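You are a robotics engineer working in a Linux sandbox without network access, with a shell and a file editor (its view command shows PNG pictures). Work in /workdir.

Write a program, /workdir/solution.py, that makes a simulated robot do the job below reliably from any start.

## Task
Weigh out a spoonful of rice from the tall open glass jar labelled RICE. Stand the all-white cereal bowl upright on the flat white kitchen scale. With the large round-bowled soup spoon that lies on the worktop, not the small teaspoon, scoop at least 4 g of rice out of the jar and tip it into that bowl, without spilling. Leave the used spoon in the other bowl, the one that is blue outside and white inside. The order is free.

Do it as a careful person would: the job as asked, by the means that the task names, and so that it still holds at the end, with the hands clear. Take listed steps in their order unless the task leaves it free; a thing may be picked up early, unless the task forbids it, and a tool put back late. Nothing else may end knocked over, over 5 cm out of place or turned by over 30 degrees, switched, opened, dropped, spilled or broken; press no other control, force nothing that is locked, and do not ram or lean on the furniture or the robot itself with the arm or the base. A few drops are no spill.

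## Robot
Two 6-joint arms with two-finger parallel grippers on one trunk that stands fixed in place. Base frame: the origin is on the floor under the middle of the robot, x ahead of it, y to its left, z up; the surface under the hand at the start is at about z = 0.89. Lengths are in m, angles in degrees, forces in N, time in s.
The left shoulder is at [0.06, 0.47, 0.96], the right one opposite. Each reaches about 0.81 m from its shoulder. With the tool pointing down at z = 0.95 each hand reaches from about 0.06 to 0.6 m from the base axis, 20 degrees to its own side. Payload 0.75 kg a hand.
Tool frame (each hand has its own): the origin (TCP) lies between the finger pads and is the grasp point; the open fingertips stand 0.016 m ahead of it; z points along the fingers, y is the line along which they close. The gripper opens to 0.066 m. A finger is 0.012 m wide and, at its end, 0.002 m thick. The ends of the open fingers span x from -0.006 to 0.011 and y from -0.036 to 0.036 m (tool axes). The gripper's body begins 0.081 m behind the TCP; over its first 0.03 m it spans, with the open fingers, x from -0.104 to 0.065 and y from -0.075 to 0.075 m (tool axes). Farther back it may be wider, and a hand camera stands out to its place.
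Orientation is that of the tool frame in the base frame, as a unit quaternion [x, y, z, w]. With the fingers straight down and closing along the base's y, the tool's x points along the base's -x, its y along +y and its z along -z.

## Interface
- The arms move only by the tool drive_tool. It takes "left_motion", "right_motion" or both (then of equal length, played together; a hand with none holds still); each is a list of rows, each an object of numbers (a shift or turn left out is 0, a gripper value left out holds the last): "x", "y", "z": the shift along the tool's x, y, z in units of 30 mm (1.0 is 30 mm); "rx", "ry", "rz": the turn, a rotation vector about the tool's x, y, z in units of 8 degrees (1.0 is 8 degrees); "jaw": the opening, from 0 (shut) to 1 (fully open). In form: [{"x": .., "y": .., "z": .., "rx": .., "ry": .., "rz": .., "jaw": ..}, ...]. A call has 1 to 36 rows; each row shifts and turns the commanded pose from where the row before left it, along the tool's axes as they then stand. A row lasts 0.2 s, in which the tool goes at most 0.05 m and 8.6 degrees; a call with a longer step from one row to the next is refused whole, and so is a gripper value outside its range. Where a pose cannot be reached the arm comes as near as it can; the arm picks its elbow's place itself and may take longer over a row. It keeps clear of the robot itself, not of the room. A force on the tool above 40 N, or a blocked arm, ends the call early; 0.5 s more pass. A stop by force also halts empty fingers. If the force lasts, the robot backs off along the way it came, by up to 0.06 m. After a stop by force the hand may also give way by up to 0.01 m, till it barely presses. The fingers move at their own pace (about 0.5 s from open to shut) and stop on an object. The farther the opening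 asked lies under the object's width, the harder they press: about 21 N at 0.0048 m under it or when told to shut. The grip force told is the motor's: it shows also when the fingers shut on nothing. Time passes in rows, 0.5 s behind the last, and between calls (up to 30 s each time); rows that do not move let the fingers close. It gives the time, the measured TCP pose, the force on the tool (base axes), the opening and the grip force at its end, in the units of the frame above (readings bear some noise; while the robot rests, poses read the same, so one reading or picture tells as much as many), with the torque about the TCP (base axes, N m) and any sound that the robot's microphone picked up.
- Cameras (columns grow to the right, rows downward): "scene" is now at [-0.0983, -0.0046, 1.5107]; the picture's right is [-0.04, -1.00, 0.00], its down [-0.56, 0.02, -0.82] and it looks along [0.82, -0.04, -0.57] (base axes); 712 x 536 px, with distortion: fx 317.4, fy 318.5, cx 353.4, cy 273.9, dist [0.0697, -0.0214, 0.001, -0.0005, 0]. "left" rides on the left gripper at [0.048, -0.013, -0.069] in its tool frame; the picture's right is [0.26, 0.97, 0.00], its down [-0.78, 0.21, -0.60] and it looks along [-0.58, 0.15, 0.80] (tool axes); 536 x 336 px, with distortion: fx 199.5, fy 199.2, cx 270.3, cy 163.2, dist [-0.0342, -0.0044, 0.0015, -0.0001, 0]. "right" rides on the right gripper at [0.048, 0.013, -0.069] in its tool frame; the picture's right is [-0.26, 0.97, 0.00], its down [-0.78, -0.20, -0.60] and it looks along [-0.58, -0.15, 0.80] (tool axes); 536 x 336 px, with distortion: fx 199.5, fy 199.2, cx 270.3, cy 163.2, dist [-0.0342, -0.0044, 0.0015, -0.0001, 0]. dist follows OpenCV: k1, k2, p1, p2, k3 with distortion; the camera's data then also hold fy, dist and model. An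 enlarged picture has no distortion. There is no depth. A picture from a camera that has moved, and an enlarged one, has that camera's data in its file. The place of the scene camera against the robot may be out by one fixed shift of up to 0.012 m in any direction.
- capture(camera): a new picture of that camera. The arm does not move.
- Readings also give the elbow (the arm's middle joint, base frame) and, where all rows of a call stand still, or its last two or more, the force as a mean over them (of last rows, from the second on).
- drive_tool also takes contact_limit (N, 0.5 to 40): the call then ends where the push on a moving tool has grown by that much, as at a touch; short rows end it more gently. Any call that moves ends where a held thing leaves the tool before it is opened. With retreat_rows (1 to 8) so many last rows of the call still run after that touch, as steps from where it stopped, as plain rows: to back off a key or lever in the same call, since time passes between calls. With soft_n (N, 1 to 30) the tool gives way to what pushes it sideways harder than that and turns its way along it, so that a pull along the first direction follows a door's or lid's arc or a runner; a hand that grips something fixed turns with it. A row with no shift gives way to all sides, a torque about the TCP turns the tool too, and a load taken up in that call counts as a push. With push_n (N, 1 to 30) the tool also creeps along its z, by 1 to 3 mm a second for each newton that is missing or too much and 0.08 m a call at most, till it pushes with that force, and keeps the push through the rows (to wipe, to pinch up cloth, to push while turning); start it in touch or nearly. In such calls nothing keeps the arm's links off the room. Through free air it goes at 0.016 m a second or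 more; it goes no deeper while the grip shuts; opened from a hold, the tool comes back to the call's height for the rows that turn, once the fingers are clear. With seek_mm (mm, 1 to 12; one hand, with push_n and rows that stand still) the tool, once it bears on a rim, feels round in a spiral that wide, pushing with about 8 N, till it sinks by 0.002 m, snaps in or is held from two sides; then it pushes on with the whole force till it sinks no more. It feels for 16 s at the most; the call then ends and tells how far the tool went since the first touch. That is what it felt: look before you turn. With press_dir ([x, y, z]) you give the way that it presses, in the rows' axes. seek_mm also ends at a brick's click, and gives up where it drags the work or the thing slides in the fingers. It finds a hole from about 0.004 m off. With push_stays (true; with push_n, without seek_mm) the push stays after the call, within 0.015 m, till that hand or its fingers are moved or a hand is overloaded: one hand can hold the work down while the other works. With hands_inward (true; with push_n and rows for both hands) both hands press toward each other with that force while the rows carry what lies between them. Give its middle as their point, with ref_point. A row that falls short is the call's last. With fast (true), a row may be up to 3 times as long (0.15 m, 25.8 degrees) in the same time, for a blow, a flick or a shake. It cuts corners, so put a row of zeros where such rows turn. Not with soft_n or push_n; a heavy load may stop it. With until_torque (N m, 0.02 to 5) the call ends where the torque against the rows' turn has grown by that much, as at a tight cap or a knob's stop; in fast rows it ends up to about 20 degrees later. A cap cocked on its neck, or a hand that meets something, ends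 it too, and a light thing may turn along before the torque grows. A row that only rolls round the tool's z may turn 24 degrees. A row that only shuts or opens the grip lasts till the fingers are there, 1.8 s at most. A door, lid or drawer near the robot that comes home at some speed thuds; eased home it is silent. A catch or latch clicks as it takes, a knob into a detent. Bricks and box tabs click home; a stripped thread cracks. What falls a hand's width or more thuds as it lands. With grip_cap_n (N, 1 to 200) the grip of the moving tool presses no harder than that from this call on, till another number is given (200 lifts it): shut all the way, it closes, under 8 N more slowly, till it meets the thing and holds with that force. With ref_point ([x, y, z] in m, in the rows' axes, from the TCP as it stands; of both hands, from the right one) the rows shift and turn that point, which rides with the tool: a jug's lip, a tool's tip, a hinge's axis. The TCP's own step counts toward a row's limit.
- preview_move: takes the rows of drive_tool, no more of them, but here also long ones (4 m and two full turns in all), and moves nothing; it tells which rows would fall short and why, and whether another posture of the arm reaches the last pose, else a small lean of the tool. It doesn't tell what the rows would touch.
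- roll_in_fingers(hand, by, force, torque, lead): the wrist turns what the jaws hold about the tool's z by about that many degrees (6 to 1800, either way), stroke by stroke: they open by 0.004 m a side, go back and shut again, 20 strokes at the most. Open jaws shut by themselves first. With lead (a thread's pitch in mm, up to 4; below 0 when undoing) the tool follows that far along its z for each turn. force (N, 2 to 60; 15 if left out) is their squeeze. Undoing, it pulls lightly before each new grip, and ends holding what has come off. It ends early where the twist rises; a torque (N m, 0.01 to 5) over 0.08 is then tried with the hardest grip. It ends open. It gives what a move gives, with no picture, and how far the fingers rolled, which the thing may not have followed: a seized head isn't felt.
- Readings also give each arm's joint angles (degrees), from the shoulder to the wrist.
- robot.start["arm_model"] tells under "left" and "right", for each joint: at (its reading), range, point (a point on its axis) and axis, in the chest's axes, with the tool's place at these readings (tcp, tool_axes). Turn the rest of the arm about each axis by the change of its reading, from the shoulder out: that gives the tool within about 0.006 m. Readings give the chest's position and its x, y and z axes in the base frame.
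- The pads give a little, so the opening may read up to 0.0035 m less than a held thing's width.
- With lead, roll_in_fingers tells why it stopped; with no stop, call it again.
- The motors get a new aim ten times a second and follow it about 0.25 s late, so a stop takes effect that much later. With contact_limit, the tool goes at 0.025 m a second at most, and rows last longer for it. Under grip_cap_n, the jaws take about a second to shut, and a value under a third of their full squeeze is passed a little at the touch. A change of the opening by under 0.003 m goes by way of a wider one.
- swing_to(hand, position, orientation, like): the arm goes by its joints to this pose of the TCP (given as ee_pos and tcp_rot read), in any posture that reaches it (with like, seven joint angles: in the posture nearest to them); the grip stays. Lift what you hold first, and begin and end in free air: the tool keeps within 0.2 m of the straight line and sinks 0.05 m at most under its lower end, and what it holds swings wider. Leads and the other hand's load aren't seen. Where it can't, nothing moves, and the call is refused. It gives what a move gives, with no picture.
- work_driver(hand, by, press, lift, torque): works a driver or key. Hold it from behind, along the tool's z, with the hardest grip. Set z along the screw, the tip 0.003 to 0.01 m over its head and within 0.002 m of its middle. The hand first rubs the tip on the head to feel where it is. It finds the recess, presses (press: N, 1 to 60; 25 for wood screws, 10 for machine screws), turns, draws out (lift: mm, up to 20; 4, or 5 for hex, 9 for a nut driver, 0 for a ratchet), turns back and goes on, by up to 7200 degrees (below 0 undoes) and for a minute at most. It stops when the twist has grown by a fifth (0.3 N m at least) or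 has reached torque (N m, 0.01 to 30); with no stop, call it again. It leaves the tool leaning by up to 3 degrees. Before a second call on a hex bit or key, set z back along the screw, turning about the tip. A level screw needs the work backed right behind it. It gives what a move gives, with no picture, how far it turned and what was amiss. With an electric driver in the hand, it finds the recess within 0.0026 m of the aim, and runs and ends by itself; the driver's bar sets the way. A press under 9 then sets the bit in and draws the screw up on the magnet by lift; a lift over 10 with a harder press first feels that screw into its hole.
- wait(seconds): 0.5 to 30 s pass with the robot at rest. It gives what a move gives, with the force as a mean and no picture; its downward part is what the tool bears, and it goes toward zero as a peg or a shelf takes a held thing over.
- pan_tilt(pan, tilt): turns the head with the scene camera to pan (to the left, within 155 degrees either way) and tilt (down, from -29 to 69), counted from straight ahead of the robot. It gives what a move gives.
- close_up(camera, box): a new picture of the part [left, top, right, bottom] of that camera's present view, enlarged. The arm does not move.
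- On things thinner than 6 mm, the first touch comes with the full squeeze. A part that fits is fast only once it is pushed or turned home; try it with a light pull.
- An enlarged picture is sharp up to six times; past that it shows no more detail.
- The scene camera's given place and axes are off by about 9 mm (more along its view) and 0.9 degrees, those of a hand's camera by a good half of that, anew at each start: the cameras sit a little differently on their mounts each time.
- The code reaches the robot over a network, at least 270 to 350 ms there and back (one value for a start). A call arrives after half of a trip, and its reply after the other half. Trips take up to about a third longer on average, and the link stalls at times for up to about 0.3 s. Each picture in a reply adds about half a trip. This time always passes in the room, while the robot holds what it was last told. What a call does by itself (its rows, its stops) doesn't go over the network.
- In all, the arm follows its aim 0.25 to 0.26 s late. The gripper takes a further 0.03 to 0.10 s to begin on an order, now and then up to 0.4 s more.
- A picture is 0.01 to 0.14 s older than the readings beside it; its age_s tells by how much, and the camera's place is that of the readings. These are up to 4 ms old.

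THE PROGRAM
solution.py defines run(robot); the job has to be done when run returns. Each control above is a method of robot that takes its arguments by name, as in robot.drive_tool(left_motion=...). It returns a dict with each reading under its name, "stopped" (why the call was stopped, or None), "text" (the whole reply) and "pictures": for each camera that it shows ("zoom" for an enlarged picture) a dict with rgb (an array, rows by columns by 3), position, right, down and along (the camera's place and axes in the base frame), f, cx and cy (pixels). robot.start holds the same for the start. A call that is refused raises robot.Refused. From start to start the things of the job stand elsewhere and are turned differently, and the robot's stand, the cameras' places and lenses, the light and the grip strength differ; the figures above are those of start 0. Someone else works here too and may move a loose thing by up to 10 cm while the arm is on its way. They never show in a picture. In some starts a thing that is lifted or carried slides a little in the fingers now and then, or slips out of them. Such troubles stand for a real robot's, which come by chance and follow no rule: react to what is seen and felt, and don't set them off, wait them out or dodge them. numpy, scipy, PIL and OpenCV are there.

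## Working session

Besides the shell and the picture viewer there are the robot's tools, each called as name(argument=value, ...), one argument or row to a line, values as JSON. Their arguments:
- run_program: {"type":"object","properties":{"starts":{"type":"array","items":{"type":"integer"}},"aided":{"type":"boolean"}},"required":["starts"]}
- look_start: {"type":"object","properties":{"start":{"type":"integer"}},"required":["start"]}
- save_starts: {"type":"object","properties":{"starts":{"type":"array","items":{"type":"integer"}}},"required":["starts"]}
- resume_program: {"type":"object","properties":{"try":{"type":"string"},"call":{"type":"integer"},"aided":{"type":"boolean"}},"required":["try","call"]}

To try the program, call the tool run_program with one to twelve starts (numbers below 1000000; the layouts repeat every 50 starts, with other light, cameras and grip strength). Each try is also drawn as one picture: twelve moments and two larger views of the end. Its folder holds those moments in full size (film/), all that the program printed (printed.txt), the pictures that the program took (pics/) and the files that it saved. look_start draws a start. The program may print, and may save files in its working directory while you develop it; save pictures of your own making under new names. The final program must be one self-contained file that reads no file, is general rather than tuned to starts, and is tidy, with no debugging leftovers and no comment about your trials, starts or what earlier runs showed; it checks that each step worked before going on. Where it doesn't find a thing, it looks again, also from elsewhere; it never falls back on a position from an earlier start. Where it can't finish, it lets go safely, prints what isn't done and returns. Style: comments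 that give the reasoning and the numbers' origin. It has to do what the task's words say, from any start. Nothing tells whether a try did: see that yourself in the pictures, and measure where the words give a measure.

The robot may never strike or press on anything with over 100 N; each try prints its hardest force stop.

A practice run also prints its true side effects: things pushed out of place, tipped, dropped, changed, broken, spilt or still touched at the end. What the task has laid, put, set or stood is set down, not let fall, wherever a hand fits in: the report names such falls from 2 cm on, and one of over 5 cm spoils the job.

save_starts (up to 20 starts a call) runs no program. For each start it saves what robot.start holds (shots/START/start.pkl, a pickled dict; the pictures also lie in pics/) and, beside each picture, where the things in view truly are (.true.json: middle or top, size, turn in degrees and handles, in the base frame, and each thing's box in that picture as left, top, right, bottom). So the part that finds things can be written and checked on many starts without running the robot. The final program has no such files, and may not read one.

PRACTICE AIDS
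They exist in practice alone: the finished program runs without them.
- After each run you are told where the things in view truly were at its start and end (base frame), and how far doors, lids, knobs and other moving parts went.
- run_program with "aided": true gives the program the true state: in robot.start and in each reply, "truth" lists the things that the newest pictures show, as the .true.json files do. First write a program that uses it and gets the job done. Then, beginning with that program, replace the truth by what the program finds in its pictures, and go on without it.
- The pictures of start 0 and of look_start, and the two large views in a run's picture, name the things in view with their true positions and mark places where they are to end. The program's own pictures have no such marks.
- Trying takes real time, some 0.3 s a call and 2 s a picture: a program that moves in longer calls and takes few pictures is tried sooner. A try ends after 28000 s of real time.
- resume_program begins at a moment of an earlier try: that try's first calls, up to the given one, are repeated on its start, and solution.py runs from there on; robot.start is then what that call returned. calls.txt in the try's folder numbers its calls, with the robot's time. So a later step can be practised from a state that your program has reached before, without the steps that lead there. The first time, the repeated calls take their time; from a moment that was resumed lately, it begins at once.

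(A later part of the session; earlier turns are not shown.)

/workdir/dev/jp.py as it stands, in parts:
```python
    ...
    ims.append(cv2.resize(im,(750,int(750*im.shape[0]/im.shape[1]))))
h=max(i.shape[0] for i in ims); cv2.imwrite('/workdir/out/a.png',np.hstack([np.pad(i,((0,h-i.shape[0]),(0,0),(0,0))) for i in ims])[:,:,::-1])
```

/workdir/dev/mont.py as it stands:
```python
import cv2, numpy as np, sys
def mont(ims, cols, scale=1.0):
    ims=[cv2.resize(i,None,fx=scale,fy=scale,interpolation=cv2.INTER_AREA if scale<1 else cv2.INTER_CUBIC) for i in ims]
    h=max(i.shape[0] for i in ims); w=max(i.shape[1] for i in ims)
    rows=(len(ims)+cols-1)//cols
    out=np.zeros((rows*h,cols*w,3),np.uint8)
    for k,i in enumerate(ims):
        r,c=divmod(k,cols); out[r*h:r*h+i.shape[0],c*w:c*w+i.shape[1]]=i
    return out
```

run_program(
  starts=[3000,3001,3003,3004,3006,3009,3012,3014,3021,3022,3023,3028],
)

```text
start 3000: the program ran to its end; ended at 333 s after 206 calls; force stops 0; side effects: none; picture: runs/050_start3000/film.png
truly, at the start (base frame, m): cereal bowl middle [0.524, -0.337, 0.921], turned 4.0 degrees; kitchen scale pan top [0.428, -0.17, 0.908], turned -90.0 degrees; soup spoon middle [0.484, 0.216, 0.899], turned -28.0 degrees; rice jar middle [0.408, 0.014, 0.969], turned 141.0 degrees; cereal bowl middle [0.593, 0.035, 0.921], turned 71.0 degrees; kitchen scale tare button middle [0.324, -0.225, 0.909], slid to -0.0 (shut 0.0, open 0.002); kitchen scale middle [0.41, -0.17, 0.899], turned -90.0 degrees; mug middle [0.66, 0.452, 0.937], turned -90.0 degrees; teaspoon middle [0.57, 0.7, 0.897], turned -90.0 degrees
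truly, at the end (base frame, m): cereal bowl middle [0.43, -0.148, 0.939], turned 9.0 degrees; kitchen scale pan top [0.428, -0.17, 0.908], turned -90.0 degrees; soup spoon middle [0.566, 0.084, 0.947], turned -58.0 degrees; rice jar middle [0.408, 0.014, 0.969], turned 141.0 degrees; cereal bowl middle [0.593, 0.035, 0.921], turned 71.0 degrees; teaspoon middle [0.57, 0.7, 0.897], turned -90.0 degrees
truly, parts that move: kitchen scale tare button slides from 0 (shut) to 2 (open) mm: -0 at the start, -0 to -0 on the way, -0 at the end; cutlery drawer slides from 0 (shut) to 420 (open) mm: 0 at the start, 0 to 0 on the way, 0 at the end; cloth drawer slides from 0 (shut) to 420 (open) mm: 0 at the start, 0 to 0 on the way, 0 at the end
Looking again: the left hand lost its hold.

start 3001: the program ran to its end; ended at 218 s after 131 calls; force stops 0; side effects: none; picture: runs/050_start3001/film.png
truly, at the start (base frame, m): cereal bowl middle [0.494, -0.277, 0.921], turned -108.0 degrees; kitchen scale pan top [0.478, -0.02, 0.908], turned -90.0 degrees; soup spoon middle [0.498, 0.373, 0.899], turned -100.0 degrees; rice jar middle [0.442, 0.142, 0.969], turned -65.0 degrees; cereal bowl middle [0.659, 0.248, 0.921], turned 43.0 degrees; kitchen scale tare button middle [0.374, -0.075, 0.909], slid to -0.0 (shut 0.0, open 0.002); kitchen scale middle [0.46, -0.02, 0.899], turned -90.0 degrees
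truly, at the end (base frame, m): cereal bowl middle [0.482, -0.019, 0.939], turned -87.0 degrees; kitchen scale pan top [0.478, -0.02, 0.908], turned -90.0 degrees; soup spoon middle [0.603, 0.248, 0.947], turned -11.0 degrees; rice jar middle [0.442, 0.142, 0.969], turned -65.0 degrees; cereal bowl middle [0.659, 0.248, 0.921], turned 43.0 degrees; over-door hook middle [0.377, -0.778, 0.826], turned -90.0 degrees
truly, parts that move: kitchen scale tare button slides from 0 (shut) to 2 (open) mm: -0 at the start, -0 to -0 on the way, -0 at the end; cutlery drawer slides from 0 (shut) to 420 (open) mm: 0 at the start, 0 to 0 on the way, 0 at the end; cloth drawer slides from 0 (shut) to 420 (open) mm: 0 at the start, 0 to 0 on the way, 0 at the end
Looking again: the white bowl is no longer where it was.

start 3003: the program ran to its end; ended at 203 s after 122 calls; force stops 0; side effects: none; picture: runs/050_start3003/film.png
truly, at the start (base frame, m): cereal bowl middle [0.562, -0.28, 0.921], turned -65.0 degrees; kitchen scale pan top [0.428, -0.02, 0.908], turned -90.0 degrees; soup spoon middle [0.48, 0.35, 0.899], turned -90.0 degrees; rice jar middle [0.369, 0.2, 0.969], turned -160.0 degrees; cereal bowl middle [0.611, 0.247, 0.921], turned -156.0 degrees; kitchen scale middle [0.41, -0.02, 0.899], turned -90.0 degrees; over-door hook middle [0.327, -0.778, 0.826], turned -90.0 degrees; kitchen scale tare button middle [0.324, -0.075, 0.909], slid to -0.0 (shut 0.0, open 0.002); tea towel loop middle [0.322, -0.778, 0.797], turned -90.0 degrees
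truly, at the end (base frame, m): cereal bowl middle [0.423, -0.015, 0.939], turned -33.0 degrees; kitchen scale pan top [0.428, -0.02, 0.908], turned -90.0 degrees; soup spoon middle [0.564, 0.267, 0.945], turned -25.0 degrees; rice jar middle [0.369, 0.2, 0.969], turned -160.0 degrees; cereal bowl middle [0.611, 0.247, 0.921], turned -156.0 degrees; over-door hook middle [0.327, -0.778, 0.826], turned -90.0 degrees; tea towel loop middle [0.322, -0.778, 0.797], turned -90.0 degrees
truly, parts that move: kitchen scale tare button slides from 0 (shut) to 2 (open) mm: -0 at the start, -0 to -0 on the way, -0 at the end; cutlery drawer slides from 0 (shut) to 420 (open) mm: 0 at the start, 0 to 0 on the way, 0 at the end; cloth drawer slides from 0 (shut) to 420 (open) mm: 0 at the start, 0 to 0 on the way, 0 at the end

start 3004: the program ran to its end; ended at 337 s after 219 calls; force stops 0; side effects: none; picture: runs/050_start3004/film.png
truly, at the start (base frame, m): cereal bowl middle [0.529, -0.287, 0.921], turned 93.0 degrees; kitchen scale pan top [0.428, -0.02, 0.908], turned -90.0 degrees; soup spoon middle [0.48, 0.35, 0.899], turned -90.0 degrees; rice jar middle [0.346, 0.192, 0.969], turned 175.0 degrees; cereal bowl middle [0.603, 0.221, 0.921], turned 86.0 degrees; kitchen scale tare button middle [0.324, -0.075, 0.909], slid to -0.0 (shut 0.0, open 0.002); kitchen scale middle [0.41, -0.02, 0.899], turned -90.0 degrees
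truly, at the end (base frame, m): cereal bowl middle [0.425, -0.015, 0.939], turned 112.0 degrees; kitchen scale pan top [0.428, -0.02, 0.908], turned -90.0 degrees; soup spoon middle [0.554, 0.237, 0.945], turned -20.0 degrees; rice jar middle [0.346, 0.192, 0.969], turned 175.0 degrees; cereal bowl middle [0.603, 0.221, 0.921], turned 86.0 degrees; over-door hook middle [0.327, -0.778, 0.826], turned -90.0 degrees; tea towel loop middle [0.322, -0.778, 0.797], turned -90.0 degrees
truly, parts that move: kitchen scale tare button slides from 0 (shut) to 2 (open) mm: -0 at the start, -0 to -0 on the way, -0 at the end; cutlery drawer slides from 0 (shut) to 420 (open) mm: 0 at the start, 0 to 0 on the way, 0 at the end; cloth drawer slides from 0 (shut) to 420 (open) mm: 0 at the start, 0 to 0 on the way, 0 at the end
Looking again: the spoon isn't where it was seen.
Looking again: the left hand lost its hold.

start 3006: the program ran to its end; ended at 187 s after 112 calls; force stops 0; side effects: none; picture: runs/050_start3006/film.png
truly, at the start (base frame, m): cereal bowl middle [0.547, -0.277, 0.921], turned 166.0 degrees; kitchen scale pan top [0.378, -0.02, 0.908], turned -90.0 degrees; soup spoon middle [0.395, 0.34, 0.899], turned -82.0 degrees; rice jar middle [0.356, 0.167, 0.969], turned 111.0 degrees; cereal bowl middle [0.577, 0.23, 0.921], turned -20.0 degrees; kitchen scale middle [0.36, -0.02, 0.899], turned -90.0 degrees; kitchen scale tare button middle [0.274, -0.075, 0.909], slid to -0.0 (shut 0.0, open 0.002)
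truly, at the end (base frame, m): cereal bowl middle [0.383, -0.011, 0.939], turned -157.0 degrees; kitchen scale pan top [0.378, -0.02, 0.908], turned -90.0 degrees; soup spoon middle [0.537, 0.26, 0.945], turned -28.0 degrees; rice jar middle [0.356, 0.167, 0.969], turned 111.0 degrees; cereal bowl middle [0.577, 0.23, 0.921], turned -20.0 degrees; over-door hook middle [0.277, -0.778, 0.826], turned -90.0 degrees; mug middle [0.61, 0.602, 0.937], turned -90.0 degrees; tea towel loop middle [0.272, -0.778, 0.797], turned -90.0 degrees; teaspoon middle [0.52, 0.85, 0.897], turned -90.0 degrees
truly, parts that move: kitchen scale tare button slides from 0 (shut) to 2 (open) mm: -0 at the start, -0 to -0 on the way, -0 at the end; sesame mill head turns from 0 (shut) to 360 (open) degrees: -0 at the start, -0 to -0 on the way, -0 at the end; cutlery drawer slides from 0 (shut) to 420 (open) mm: 0 at the start, 0 to 0 on the way, 0 at the end; cloth drawer slides from 0 (shut) to 420 (open) mm: 0 at the start, 0 to 0 on the way, 0 at the end

start 3009: the program ran to its end; ended at 207 s after 131 calls; force stops 0; side effects: none; picture: runs/050_start3009/film.png
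truly, at the start (base frame, m): cereal bowl middle [0.452, -0.336, 0.921], turned 155.0 degrees; kitchen scale pan top [0.378, -0.02, 0.908], turned -90.0 degrees; soup spoon middle [0.42, 0.372, 0.899], turned -37.0 degrees; rice jar middle [0.428, 0.148, 0.969], turned 41.0 degrees; cereal bowl middle [0.601, 0.196, 0.921], turned -174.0 degrees; kitchen scale tare button middle [0.274, -0.075, 0.909], slid to -0.0 (shut 0.0, open 0.002); kitchen scale middle [0.36, -0.02, 0.899], turned -90.0 degrees
truly, at the end (base frame, m): cereal bowl middle [0.378, -0.014, 0.939], turned -166.0 degrees; kitchen scale pan top [0.378, -0.02, 0.908], turned -90.0 degrees; soup spoon middle [0.55, 0.215, 0.946], turned -21.0 degrees; rice jar middle [0.428, 0.148, 0.969], turned 41.0 degrees; cereal bowl middle [0.601, 0.196, 0.921], turned -174.0 degrees; over-door hook middle [0.277, -0.778, 0.826], turned -90.0 degrees; tea towel loop middle [0.272, -0.778, 0.797], turned -90.0 degrees; mug middle [0.61, 0.602, 0.937], turned -90.0 degrees; teaspoon middle [0.52, 0.85, 0.897], turned -90.0 degrees
truly, parts that move: kitchen scale tare button slides from 0 (shut) to 2 (open) mm: -0 at the start, -0 to -0 on the way, -0 at the end; cutlery drawer slides from 0 (shut) to 420 (open) mm: 0 at the start, 0 to 0 on the way, 0 at the end; cloth drawer slides from 0 (shut) to 420 (open) mm: 0 at the start, 0 to 0 on the way, 0 at the end
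Looking again: the white bowl isn't where it was seen.

start 3012: the program ran to its end; ended at 259 s after 149 calls; force stops 0; side effects: none; picture: runs/050_start3012/film.png
truly, at the start (base frame, m): cereal bowl middle [0.539, -0.387, 0.921], turned -126.0 degrees; kitchen scale pan top [0.428, -0.02, 0.908], turned -90.0 degrees; soup spoon middle [0.506, 0.339, 0.899], turned 171.0 degrees; rice jar middle [0.375, 0.157, 0.969], turned -105.0 degrees; cereal bowl middle [0.591, 0.22, 0.921], turned -93.0 degrees; kitchen scale tare button middle [0.324, -0.075, 0.909], slid to -0.0 (shut 0.0, open 0.002); kitchen scale middle [0.41, -0.02, 0.899], turned -90.0 degrees
truly, at the end (base frame, m): cereal bowl middle [0.451, -0.031, 0.939], turned -99.0 degrees; kitchen scale pan top [0.428, -0.02, 0.908], turned -90.0 degrees; soup spoon middle [0.544, 0.242, 0.945], turned -27.0 degrees; rice jar middle [0.375, 0.157, 0.969], turned -105.0 degrees; cereal bowl middle [0.591, 0.22, 0.921], turned -93.0 degrees; over-door hook middle [0.327, -0.778, 0.826], turned -90.0 degrees
truly, parts that move: kitchen scale tare button slides from 0 (shut) to 2 (open) mm: -0 at the start, -0 to -0 on the way, -0 at the end; cutlery drawer slides from 0 (shut) to 420 (open) mm: 0 at the start, 0 to 0 on the way, 0 at the end; cloth drawer slides from 0 (shut) to 420 (open) mm: 0 at the start, 0 to 0 on the way, 0 at the end

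start 3014: the program ran to its end; ended at 209 s after 120 calls; force stops 0; side effects: none; picture: runs/050_start3014/film.png
truly, at the start (base frame, m): cereal bowl middle [0.389, -0.418, 0.921], turned 90.0 degrees; kitchen scale pan top [0.378, -0.07, 0.908], turned -90.0 degrees; soup spoon middle [0.357, 0.308, 0.899], turned -38.0 degrees; rice jar middle [0.36, 0.092, 0.969], turned 134.0 degrees; cereal bowl middle [0.594, 0.187, 0.921], turned 75.0 degrees; kitchen scale tare button middle [0.274, -0.125, 0.909], slid to -0.0 (shut 0.0, open 0.002); kitchen scale middle [0.36, -0.07, 0.899], turned -90.0 degrees
truly, at the end (base frame, m): cereal bowl middle [0.401, -0.082, 0.939], turned 122.0 degrees; soup spoon middle [0.549, 0.209, 0.945], turned -28.0 degrees; rice jar middle [0.36, 0.092, 0.969], turned 134.0 degrees; cereal bowl middle [0.594, 0.187, 0.921], turned 75.0 degrees; teaspoon middle [0.52, 0.8, 0.897], turned -90.0 degrees; over-door hook middle [0.277, -0.828, 0.826], turned -90.0 degrees; mug middle [0.61, 0.552, 0.937], turned -90.0 degrees
truly, parts that move: kitchen scale tare button slides from 0 (shut) to 2 (open) mm: -0 at the start, -0 to -0 on the way, -0 at the end; cutlery drawer slides from 0 (shut) to 420 (open) mm: 0 at the start, 0 to 0 on the way, 0 at the end

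start 3021: the program ran to its end; ended at 280 s after 160 calls; force stops 0; side effects: none; picture: runs/050_start3021/film.png
truly, at the start (base frame, m): cereal bowl middle [0.452, -0.325, 0.921], turned 141.0 degrees; kitchen scale pan top [0.428, -0.02, 0.908], turned -90.0 degrees; soup spoon middle [0.432, 0.321, 0.899], turned 75.0 degrees; rice jar middle [0.348, 0.153, 0.969], turned -48.0 degrees; cereal bowl middle [0.56, 0.22, 0.921], turned -90.0 degrees; kitchen scale tare button middle [0.324, -0.075, 0.909], slid to -0.0 (shut 0.0, open 0.002); kitchen scale middle [0.41, -0.02, 0.899], turned -90.0 degrees
truly, at the end (base frame, m): cereal bowl middle [0.441, -0.018, 0.939], turned 163.0 degrees; soup spoon middle [0.513, 0.239, 0.945], turned -27.0 degrees; rice jar middle [0.348, 0.153, 0.969], turned -48.0 degrees; cereal bowl middle [0.56, 0.22, 0.921], turned -90.0 degrees; over-door hook middle [0.327, -0.778, 0.826], turned -90.0 degrees; tea towel loop middle [0.322, -0.778, 0.797], turned -90.0 degrees
truly, parts that move: kitchen scale tare button slides from 0 (shut) to 2 (open) mm: -0 at the start, -0 to -0 on the way, -0 at the end; cutlery drawer slides from 0 (shut) to 420 (open) mm: 0 at the start, 0 to 0 on the way, 0 at the end; cloth drawer slides from 0 (shut) to 420 (open) mm: 0 at the start, 0 to 0 on the way, 0 at the end
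Looking again: the white bowl is no longer where it was.

start 3022: the program ran to its end; ended at 242 s after 145 calls; force stops 0; side effects: none; picture: runs/050_start3022/film.png
truly, at the start (base frame, m): cereal bowl middle [0.368, -0.268, 0.921], turned 90.0 degrees; kitchen scale pan top [0.378, -0.02, 0.908], turned -90.0 degrees; soup spoon middle [0.397, 0.338, 0.899], turned -76.0 degrees; rice jar middle [0.335, 0.165, 0.969], turned -112.0 degrees; cereal bowl middle [0.562, 0.22, 0.921], turned 158.0 degrees; kitchen scale tare button middle [0.274, -0.075, 0.909], slid to -0.0 (shut 0.0, open 0.002); kitchen scale middle [0.36, -0.02, 0.899], turned -90.0 degrees
truly, at the end (base frame, m): cereal bowl middle [0.384, -0.023, 0.939], turned 102.0 degrees; kitchen scale pan top [0.378, -0.02, 0.908], turned -90.0 degrees; soup spoon middle [0.517, 0.24, 0.944], turned -21.0 degrees; rice jar middle [0.335, 0.165, 0.969], turned -112.0 degrees; cereal bowl middle [0.562, 0.22, 0.921], turned 158.0 degrees; over-door hook middle [0.277, -0.778, 0.826], turned -90.0 degrees; mug middle [0.61, 0.602, 0.937], turned -90.0 degrees; tea towel loop middle [0.272, -0.778, 0.797], turned -90.0 degrees; teaspoon middle [0.52, 0.85, 0.897], turned -90.0 degrees
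truly, parts that move: kitchen scale tare button slides from 0 (shut) to 2 (open) mm: -0 at the start, -0 to -0 on the way, -0 at the end; cutlery drawer slides from 0 (shut) to 420 (open) mm: 0 at the start, 0 to 0 on the way, 0 at the end; cloth drawer slides from 0 (shut) to 420 (open) mm: 0 at the start, 0 to 0 on the way, 0 at the end
Looking again: the white bowl isn't where it was seen.

start 3023: the program ran to its end; ended at 212 s after 132 calls; force stops 0; side effects: none; picture: runs/050_start3023/film.png
truly, at the start (base frame, m): cereal bowl middle [0.609, -0.334, 0.921], turned -92.0 degrees; kitchen scale pan top [0.478, -0.02, 0.908], turned -90.0 degrees; soup spoon middle [0.487, 0.31, 0.899], turned -5.0 degrees; rice jar middle [0.484, 0.201, 0.969], turned -92.0 degrees; cereal bowl middle [0.683, 0.26, 0.921], turned 123.0 degrees; kitchen scale tare button middle [0.374, -0.075, 0.909], slid to -0.0 (shut 0.0, open 0.002); kitchen scale middle [0.46, -0.02, 0.899], turned -90.0 degrees
truly, at the end (base frame, m): cereal bowl middle [0.491, -0.017, 0.939], turned -59.0 degrees; kitchen scale pan top [0.478, -0.02, 0.908], turned -90.0 degrees; soup spoon middle [0.642, 0.293, 0.946], turned -37.0 degrees; rice jar middle [0.484, 0.201, 0.969], turned -92.0 degrees; cereal bowl middle [0.683, 0.26, 0.921], turned 123.0 degrees; over-door hook middle [0.377, -0.778, 0.826], turned -90.0 degrees; tea towel loop middle [0.372, -0.778, 0.797], turned -90.0 degrees
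truly, parts that move: kitchen scale tare button slides from 0 (shut) to 2 (open) mm: -0 at the start, -0 to -0 on the way, -0 at the end; cutlery drawer slides from 0 (shut) to 420 (open) mm: 0 at the start, 0 to 0 on the way, 0 at the end; cloth drawer slides from 0 (shut) to 420 (open) mm: 0 at the start, 0 to 0 on the way, 0 at the end
Looking again: the white bowl isn't where it was seen.

start 3028: the program ran to its end; ended at 234 s after 134 calls; force stops 0; side effects: none; picture: runs/050_start3028/film.png
truly, at the start (base frame, m): cereal bowl middle [0.417, -0.364, 0.921], turned -155.0 degrees; kitchen scale pan top [0.378, -0.02, 0.908], turned -90.0 degrees; soup spoon middle [0.419, 0.333, 0.899], turned 39.0 degrees; rice jar middle [0.354, 0.16, 0.969], turned -80.0 degrees; cereal bowl middle [0.606, 0.202, 0.921], turned -165.0 degrees; kitchen scale tare button middle [0.274, -0.075, 0.909], slid to -0.0 (shut 0.0, open 0.002); kitchen scale middle [0.36, -0.02, 0.899], turned -90.0 degrees
truly, at the end (base frame, m): cereal bowl middle [0.382, -0.017, 0.939], turned -118.0 degrees; kitchen scale pan top [0.378, -0.02, 0.908], turned -90.0 degrees; soup spoon middle [0.565, 0.227, 0.944], turned -30.0 degrees; rice jar middle [0.354, 0.16, 0.969], turned -80.0 degrees; cereal bowl middle [0.606, 0.202, 0.921], turned -165.0 degrees; over-door hook middle [0.277, -0.778, 0.826], turned -90.0 degrees; mug middle [0.61, 0.602, 0.937], turned -90.0 degrees; tea towel loop middle [0.272, -0.778, 0.797], turned -90.0 degrees; teaspoon middle [0.52, 0.85, 0.897], turned -90.0 degrees
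truly, parts that move: kitchen scale tare button slides from 0 (shut) to 2 (open) mm: -0 at the start, -0 to -0 on the way, -0 at the end; cutlery drawer slides from 0 (shut) to 420 (open) mm: 0 at the start, 0 to 0 on the way, 0 at the end; cloth drawer slides from 0 (shut) to 420 (open) mm: 0 at the start, 0 to 0 on the way, 0 at the end
```

```bash
ls /workdir/runs/050_start3000 /workdir/runs/050_start3000/film; ls /workdir/runs/050_start3000/pics | tail -24 | tr '\n' ' '; cat /workdir/dev/gr.py | head -20
```

```text
/workdir/runs/050_start3000:
calls.txt
film
film.png
pics
printed.txt
solution.py

/workdir/runs/050_start3000/film:
00_0s.png
01_17s.png
02_50s.png
03_58s.png
04_95s.png
05_129s.png
06_172s.png
07_190s.png
08_269s.png
09_304s.png
10_328s.png
11_333s.png
215_zoom.json 215_zoom.png 217_zoom.json 217_zoom.png 218_zoom.json 218_zoom.png 230_scene.json 230_scene.png 231_zoom.json 231_zoom.png 232_scene.json 232_scene.png 233_zoom.json 233_zoom.png 234_scene.json 234_scene.png 235_zoom.json 235_zoom.png 236_scene.json 236_scene.png 237_zoom.json 237_zoom.png 238_zoom.json 238_zoom.png from fv import *
import re,sys
for d in sorted(glob.glob(f'/workdir/runs/{int(sys.argv[1]):03d}_start*')):
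    run=d.split('/')[-1].replace('start',''); out=[]
    for l in open(d+'/log.txt'):
        m=re.match(r'F(\d+) \S*read_scale',l)
        if m: F=loadfit(run,int(m[1])); out.append(grams_on(F['views'][0],F['res'][0][1]))
    print(run,out)
```

```bash
cd /workdir/dev; cat > fin.py <<'E'
import sys,glob,cv2,numpy as np
from mont import mont
ims=[]
for d in sorted(glob.glob(f'/workdir/runs/{sys.argv[1]}_start*')):
    z=sorted(glob.glob(d+'/pics/*_zoom.png')); sc=sorted(glob.glob(d+'/pics/*_scene.png'))
    first=[f for f in z if f>sc[-4]][0]
    a=cv2.imread(first); b=cv2.imread(z[-1]); h,w=a.shape[:2]
    a=cv2.resize(a[:,int(w*.15):int(w*.85)],(270,290),interpolation=cv2.INTER_AREA); h,w=b.shape[:2]
    b=cv2.resize(b,(230,172),interpolation=cv2.INTER_AREA); b=np.pad(b,((59,59),(0,0),(0,0)))
    im=np.ascontiguousarray(np.hstack([a,b])); cv2.putText(im,d.split('start')[1],(280,30),0,.8,(0,255,255),2); ims.append(im)
cv2.imwrite('/workdir/out/a.png',mont(ims,3))
E
python3 fin.py 050
```

```text
(no output)
```

View /workdir/out/a.png

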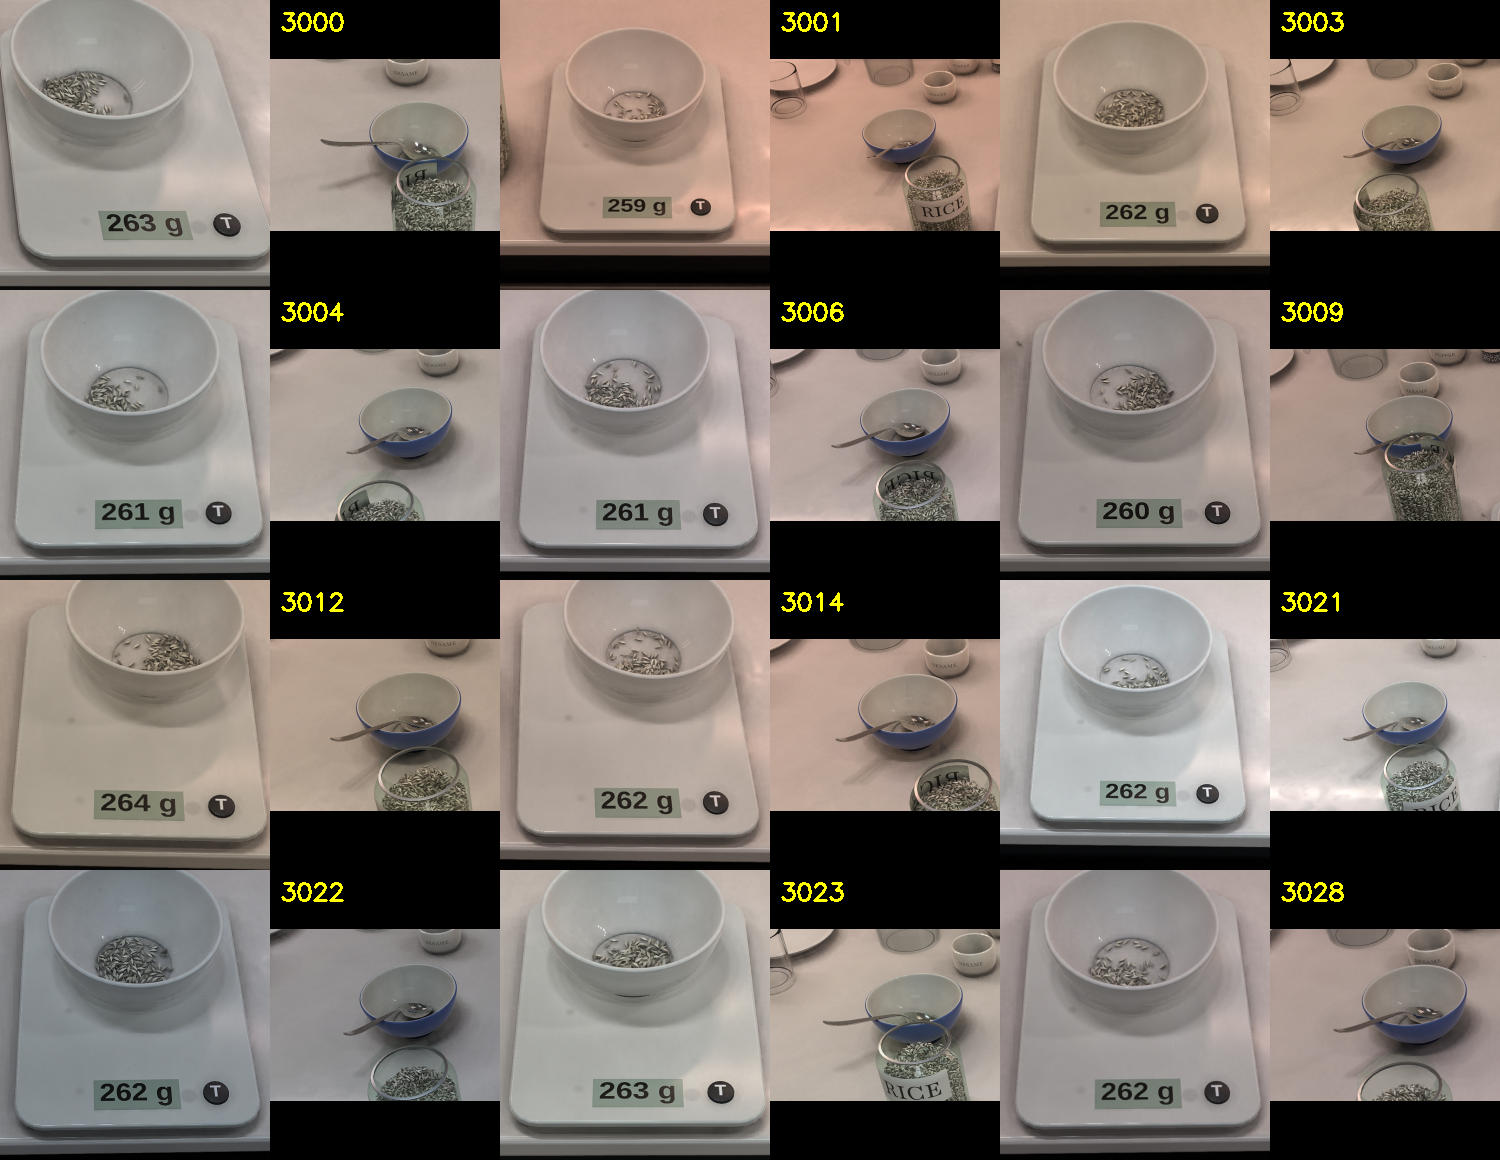

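View /workdir/runs/050_start3000/film.png

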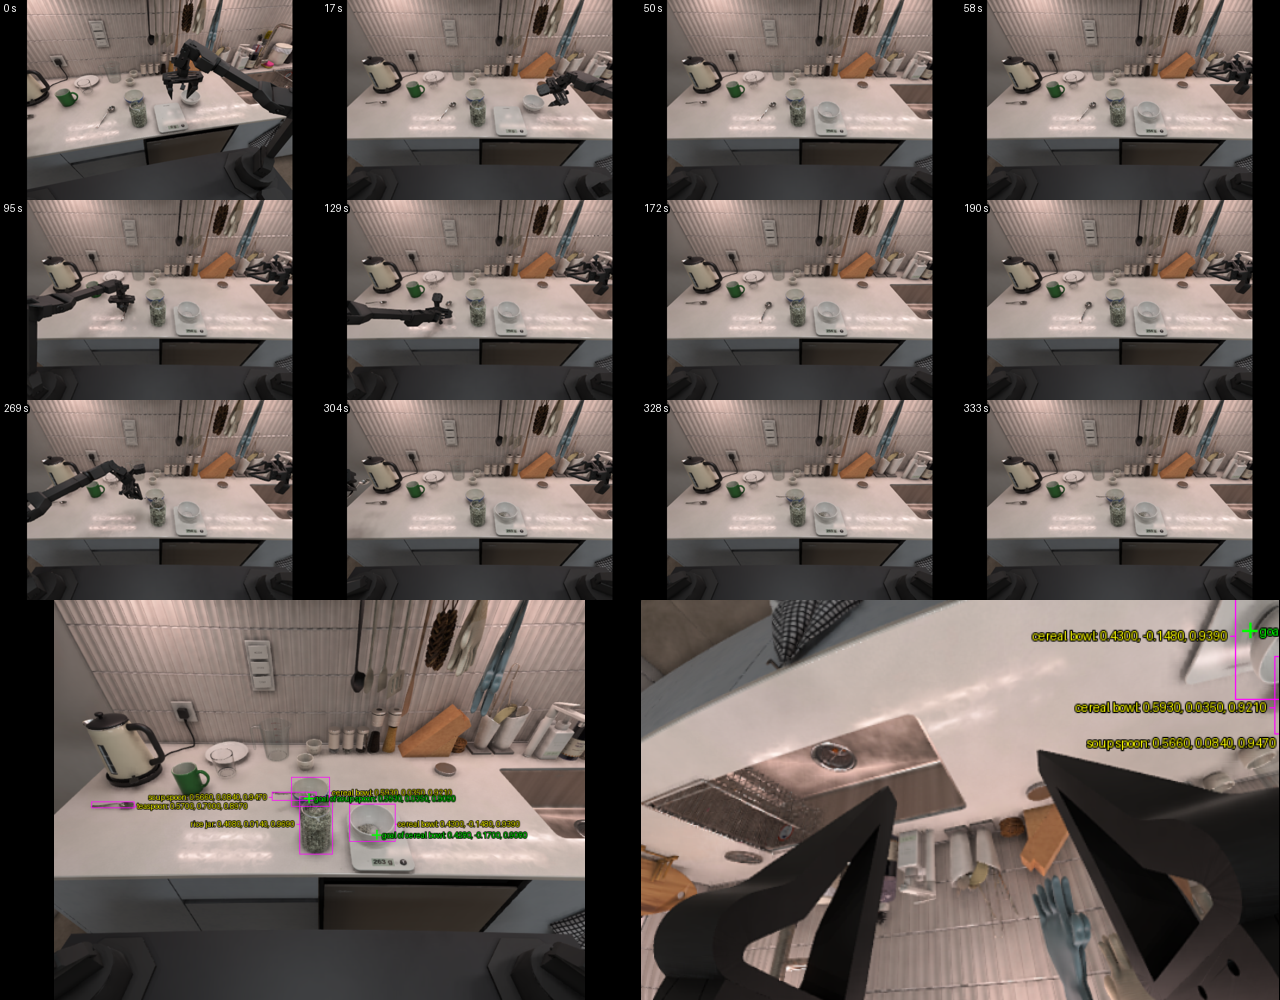

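```bash
cd /workdir/runs; for s in 3000 3004; do grep -n -B3 -A2 " wait" 050_start$s/calls.txt | cut -c1-260; done
```

```text
98-98 154.7 s drive_tool
99-99 156.5 s drive_tool
100-100 159.2 s drive_tool
101:101 161.0 s wait
102-102 162.8 s drive_tool
103-103 165.2 s drive_tool
105-105 148.4 s drive_tool
106-106 150.0 s drive_tool
107-107 152.6 s drive_tool
108:108 154.5 s wait
109-109 156.3 s drive_tool
110-110 158.7 s drive_tool
```

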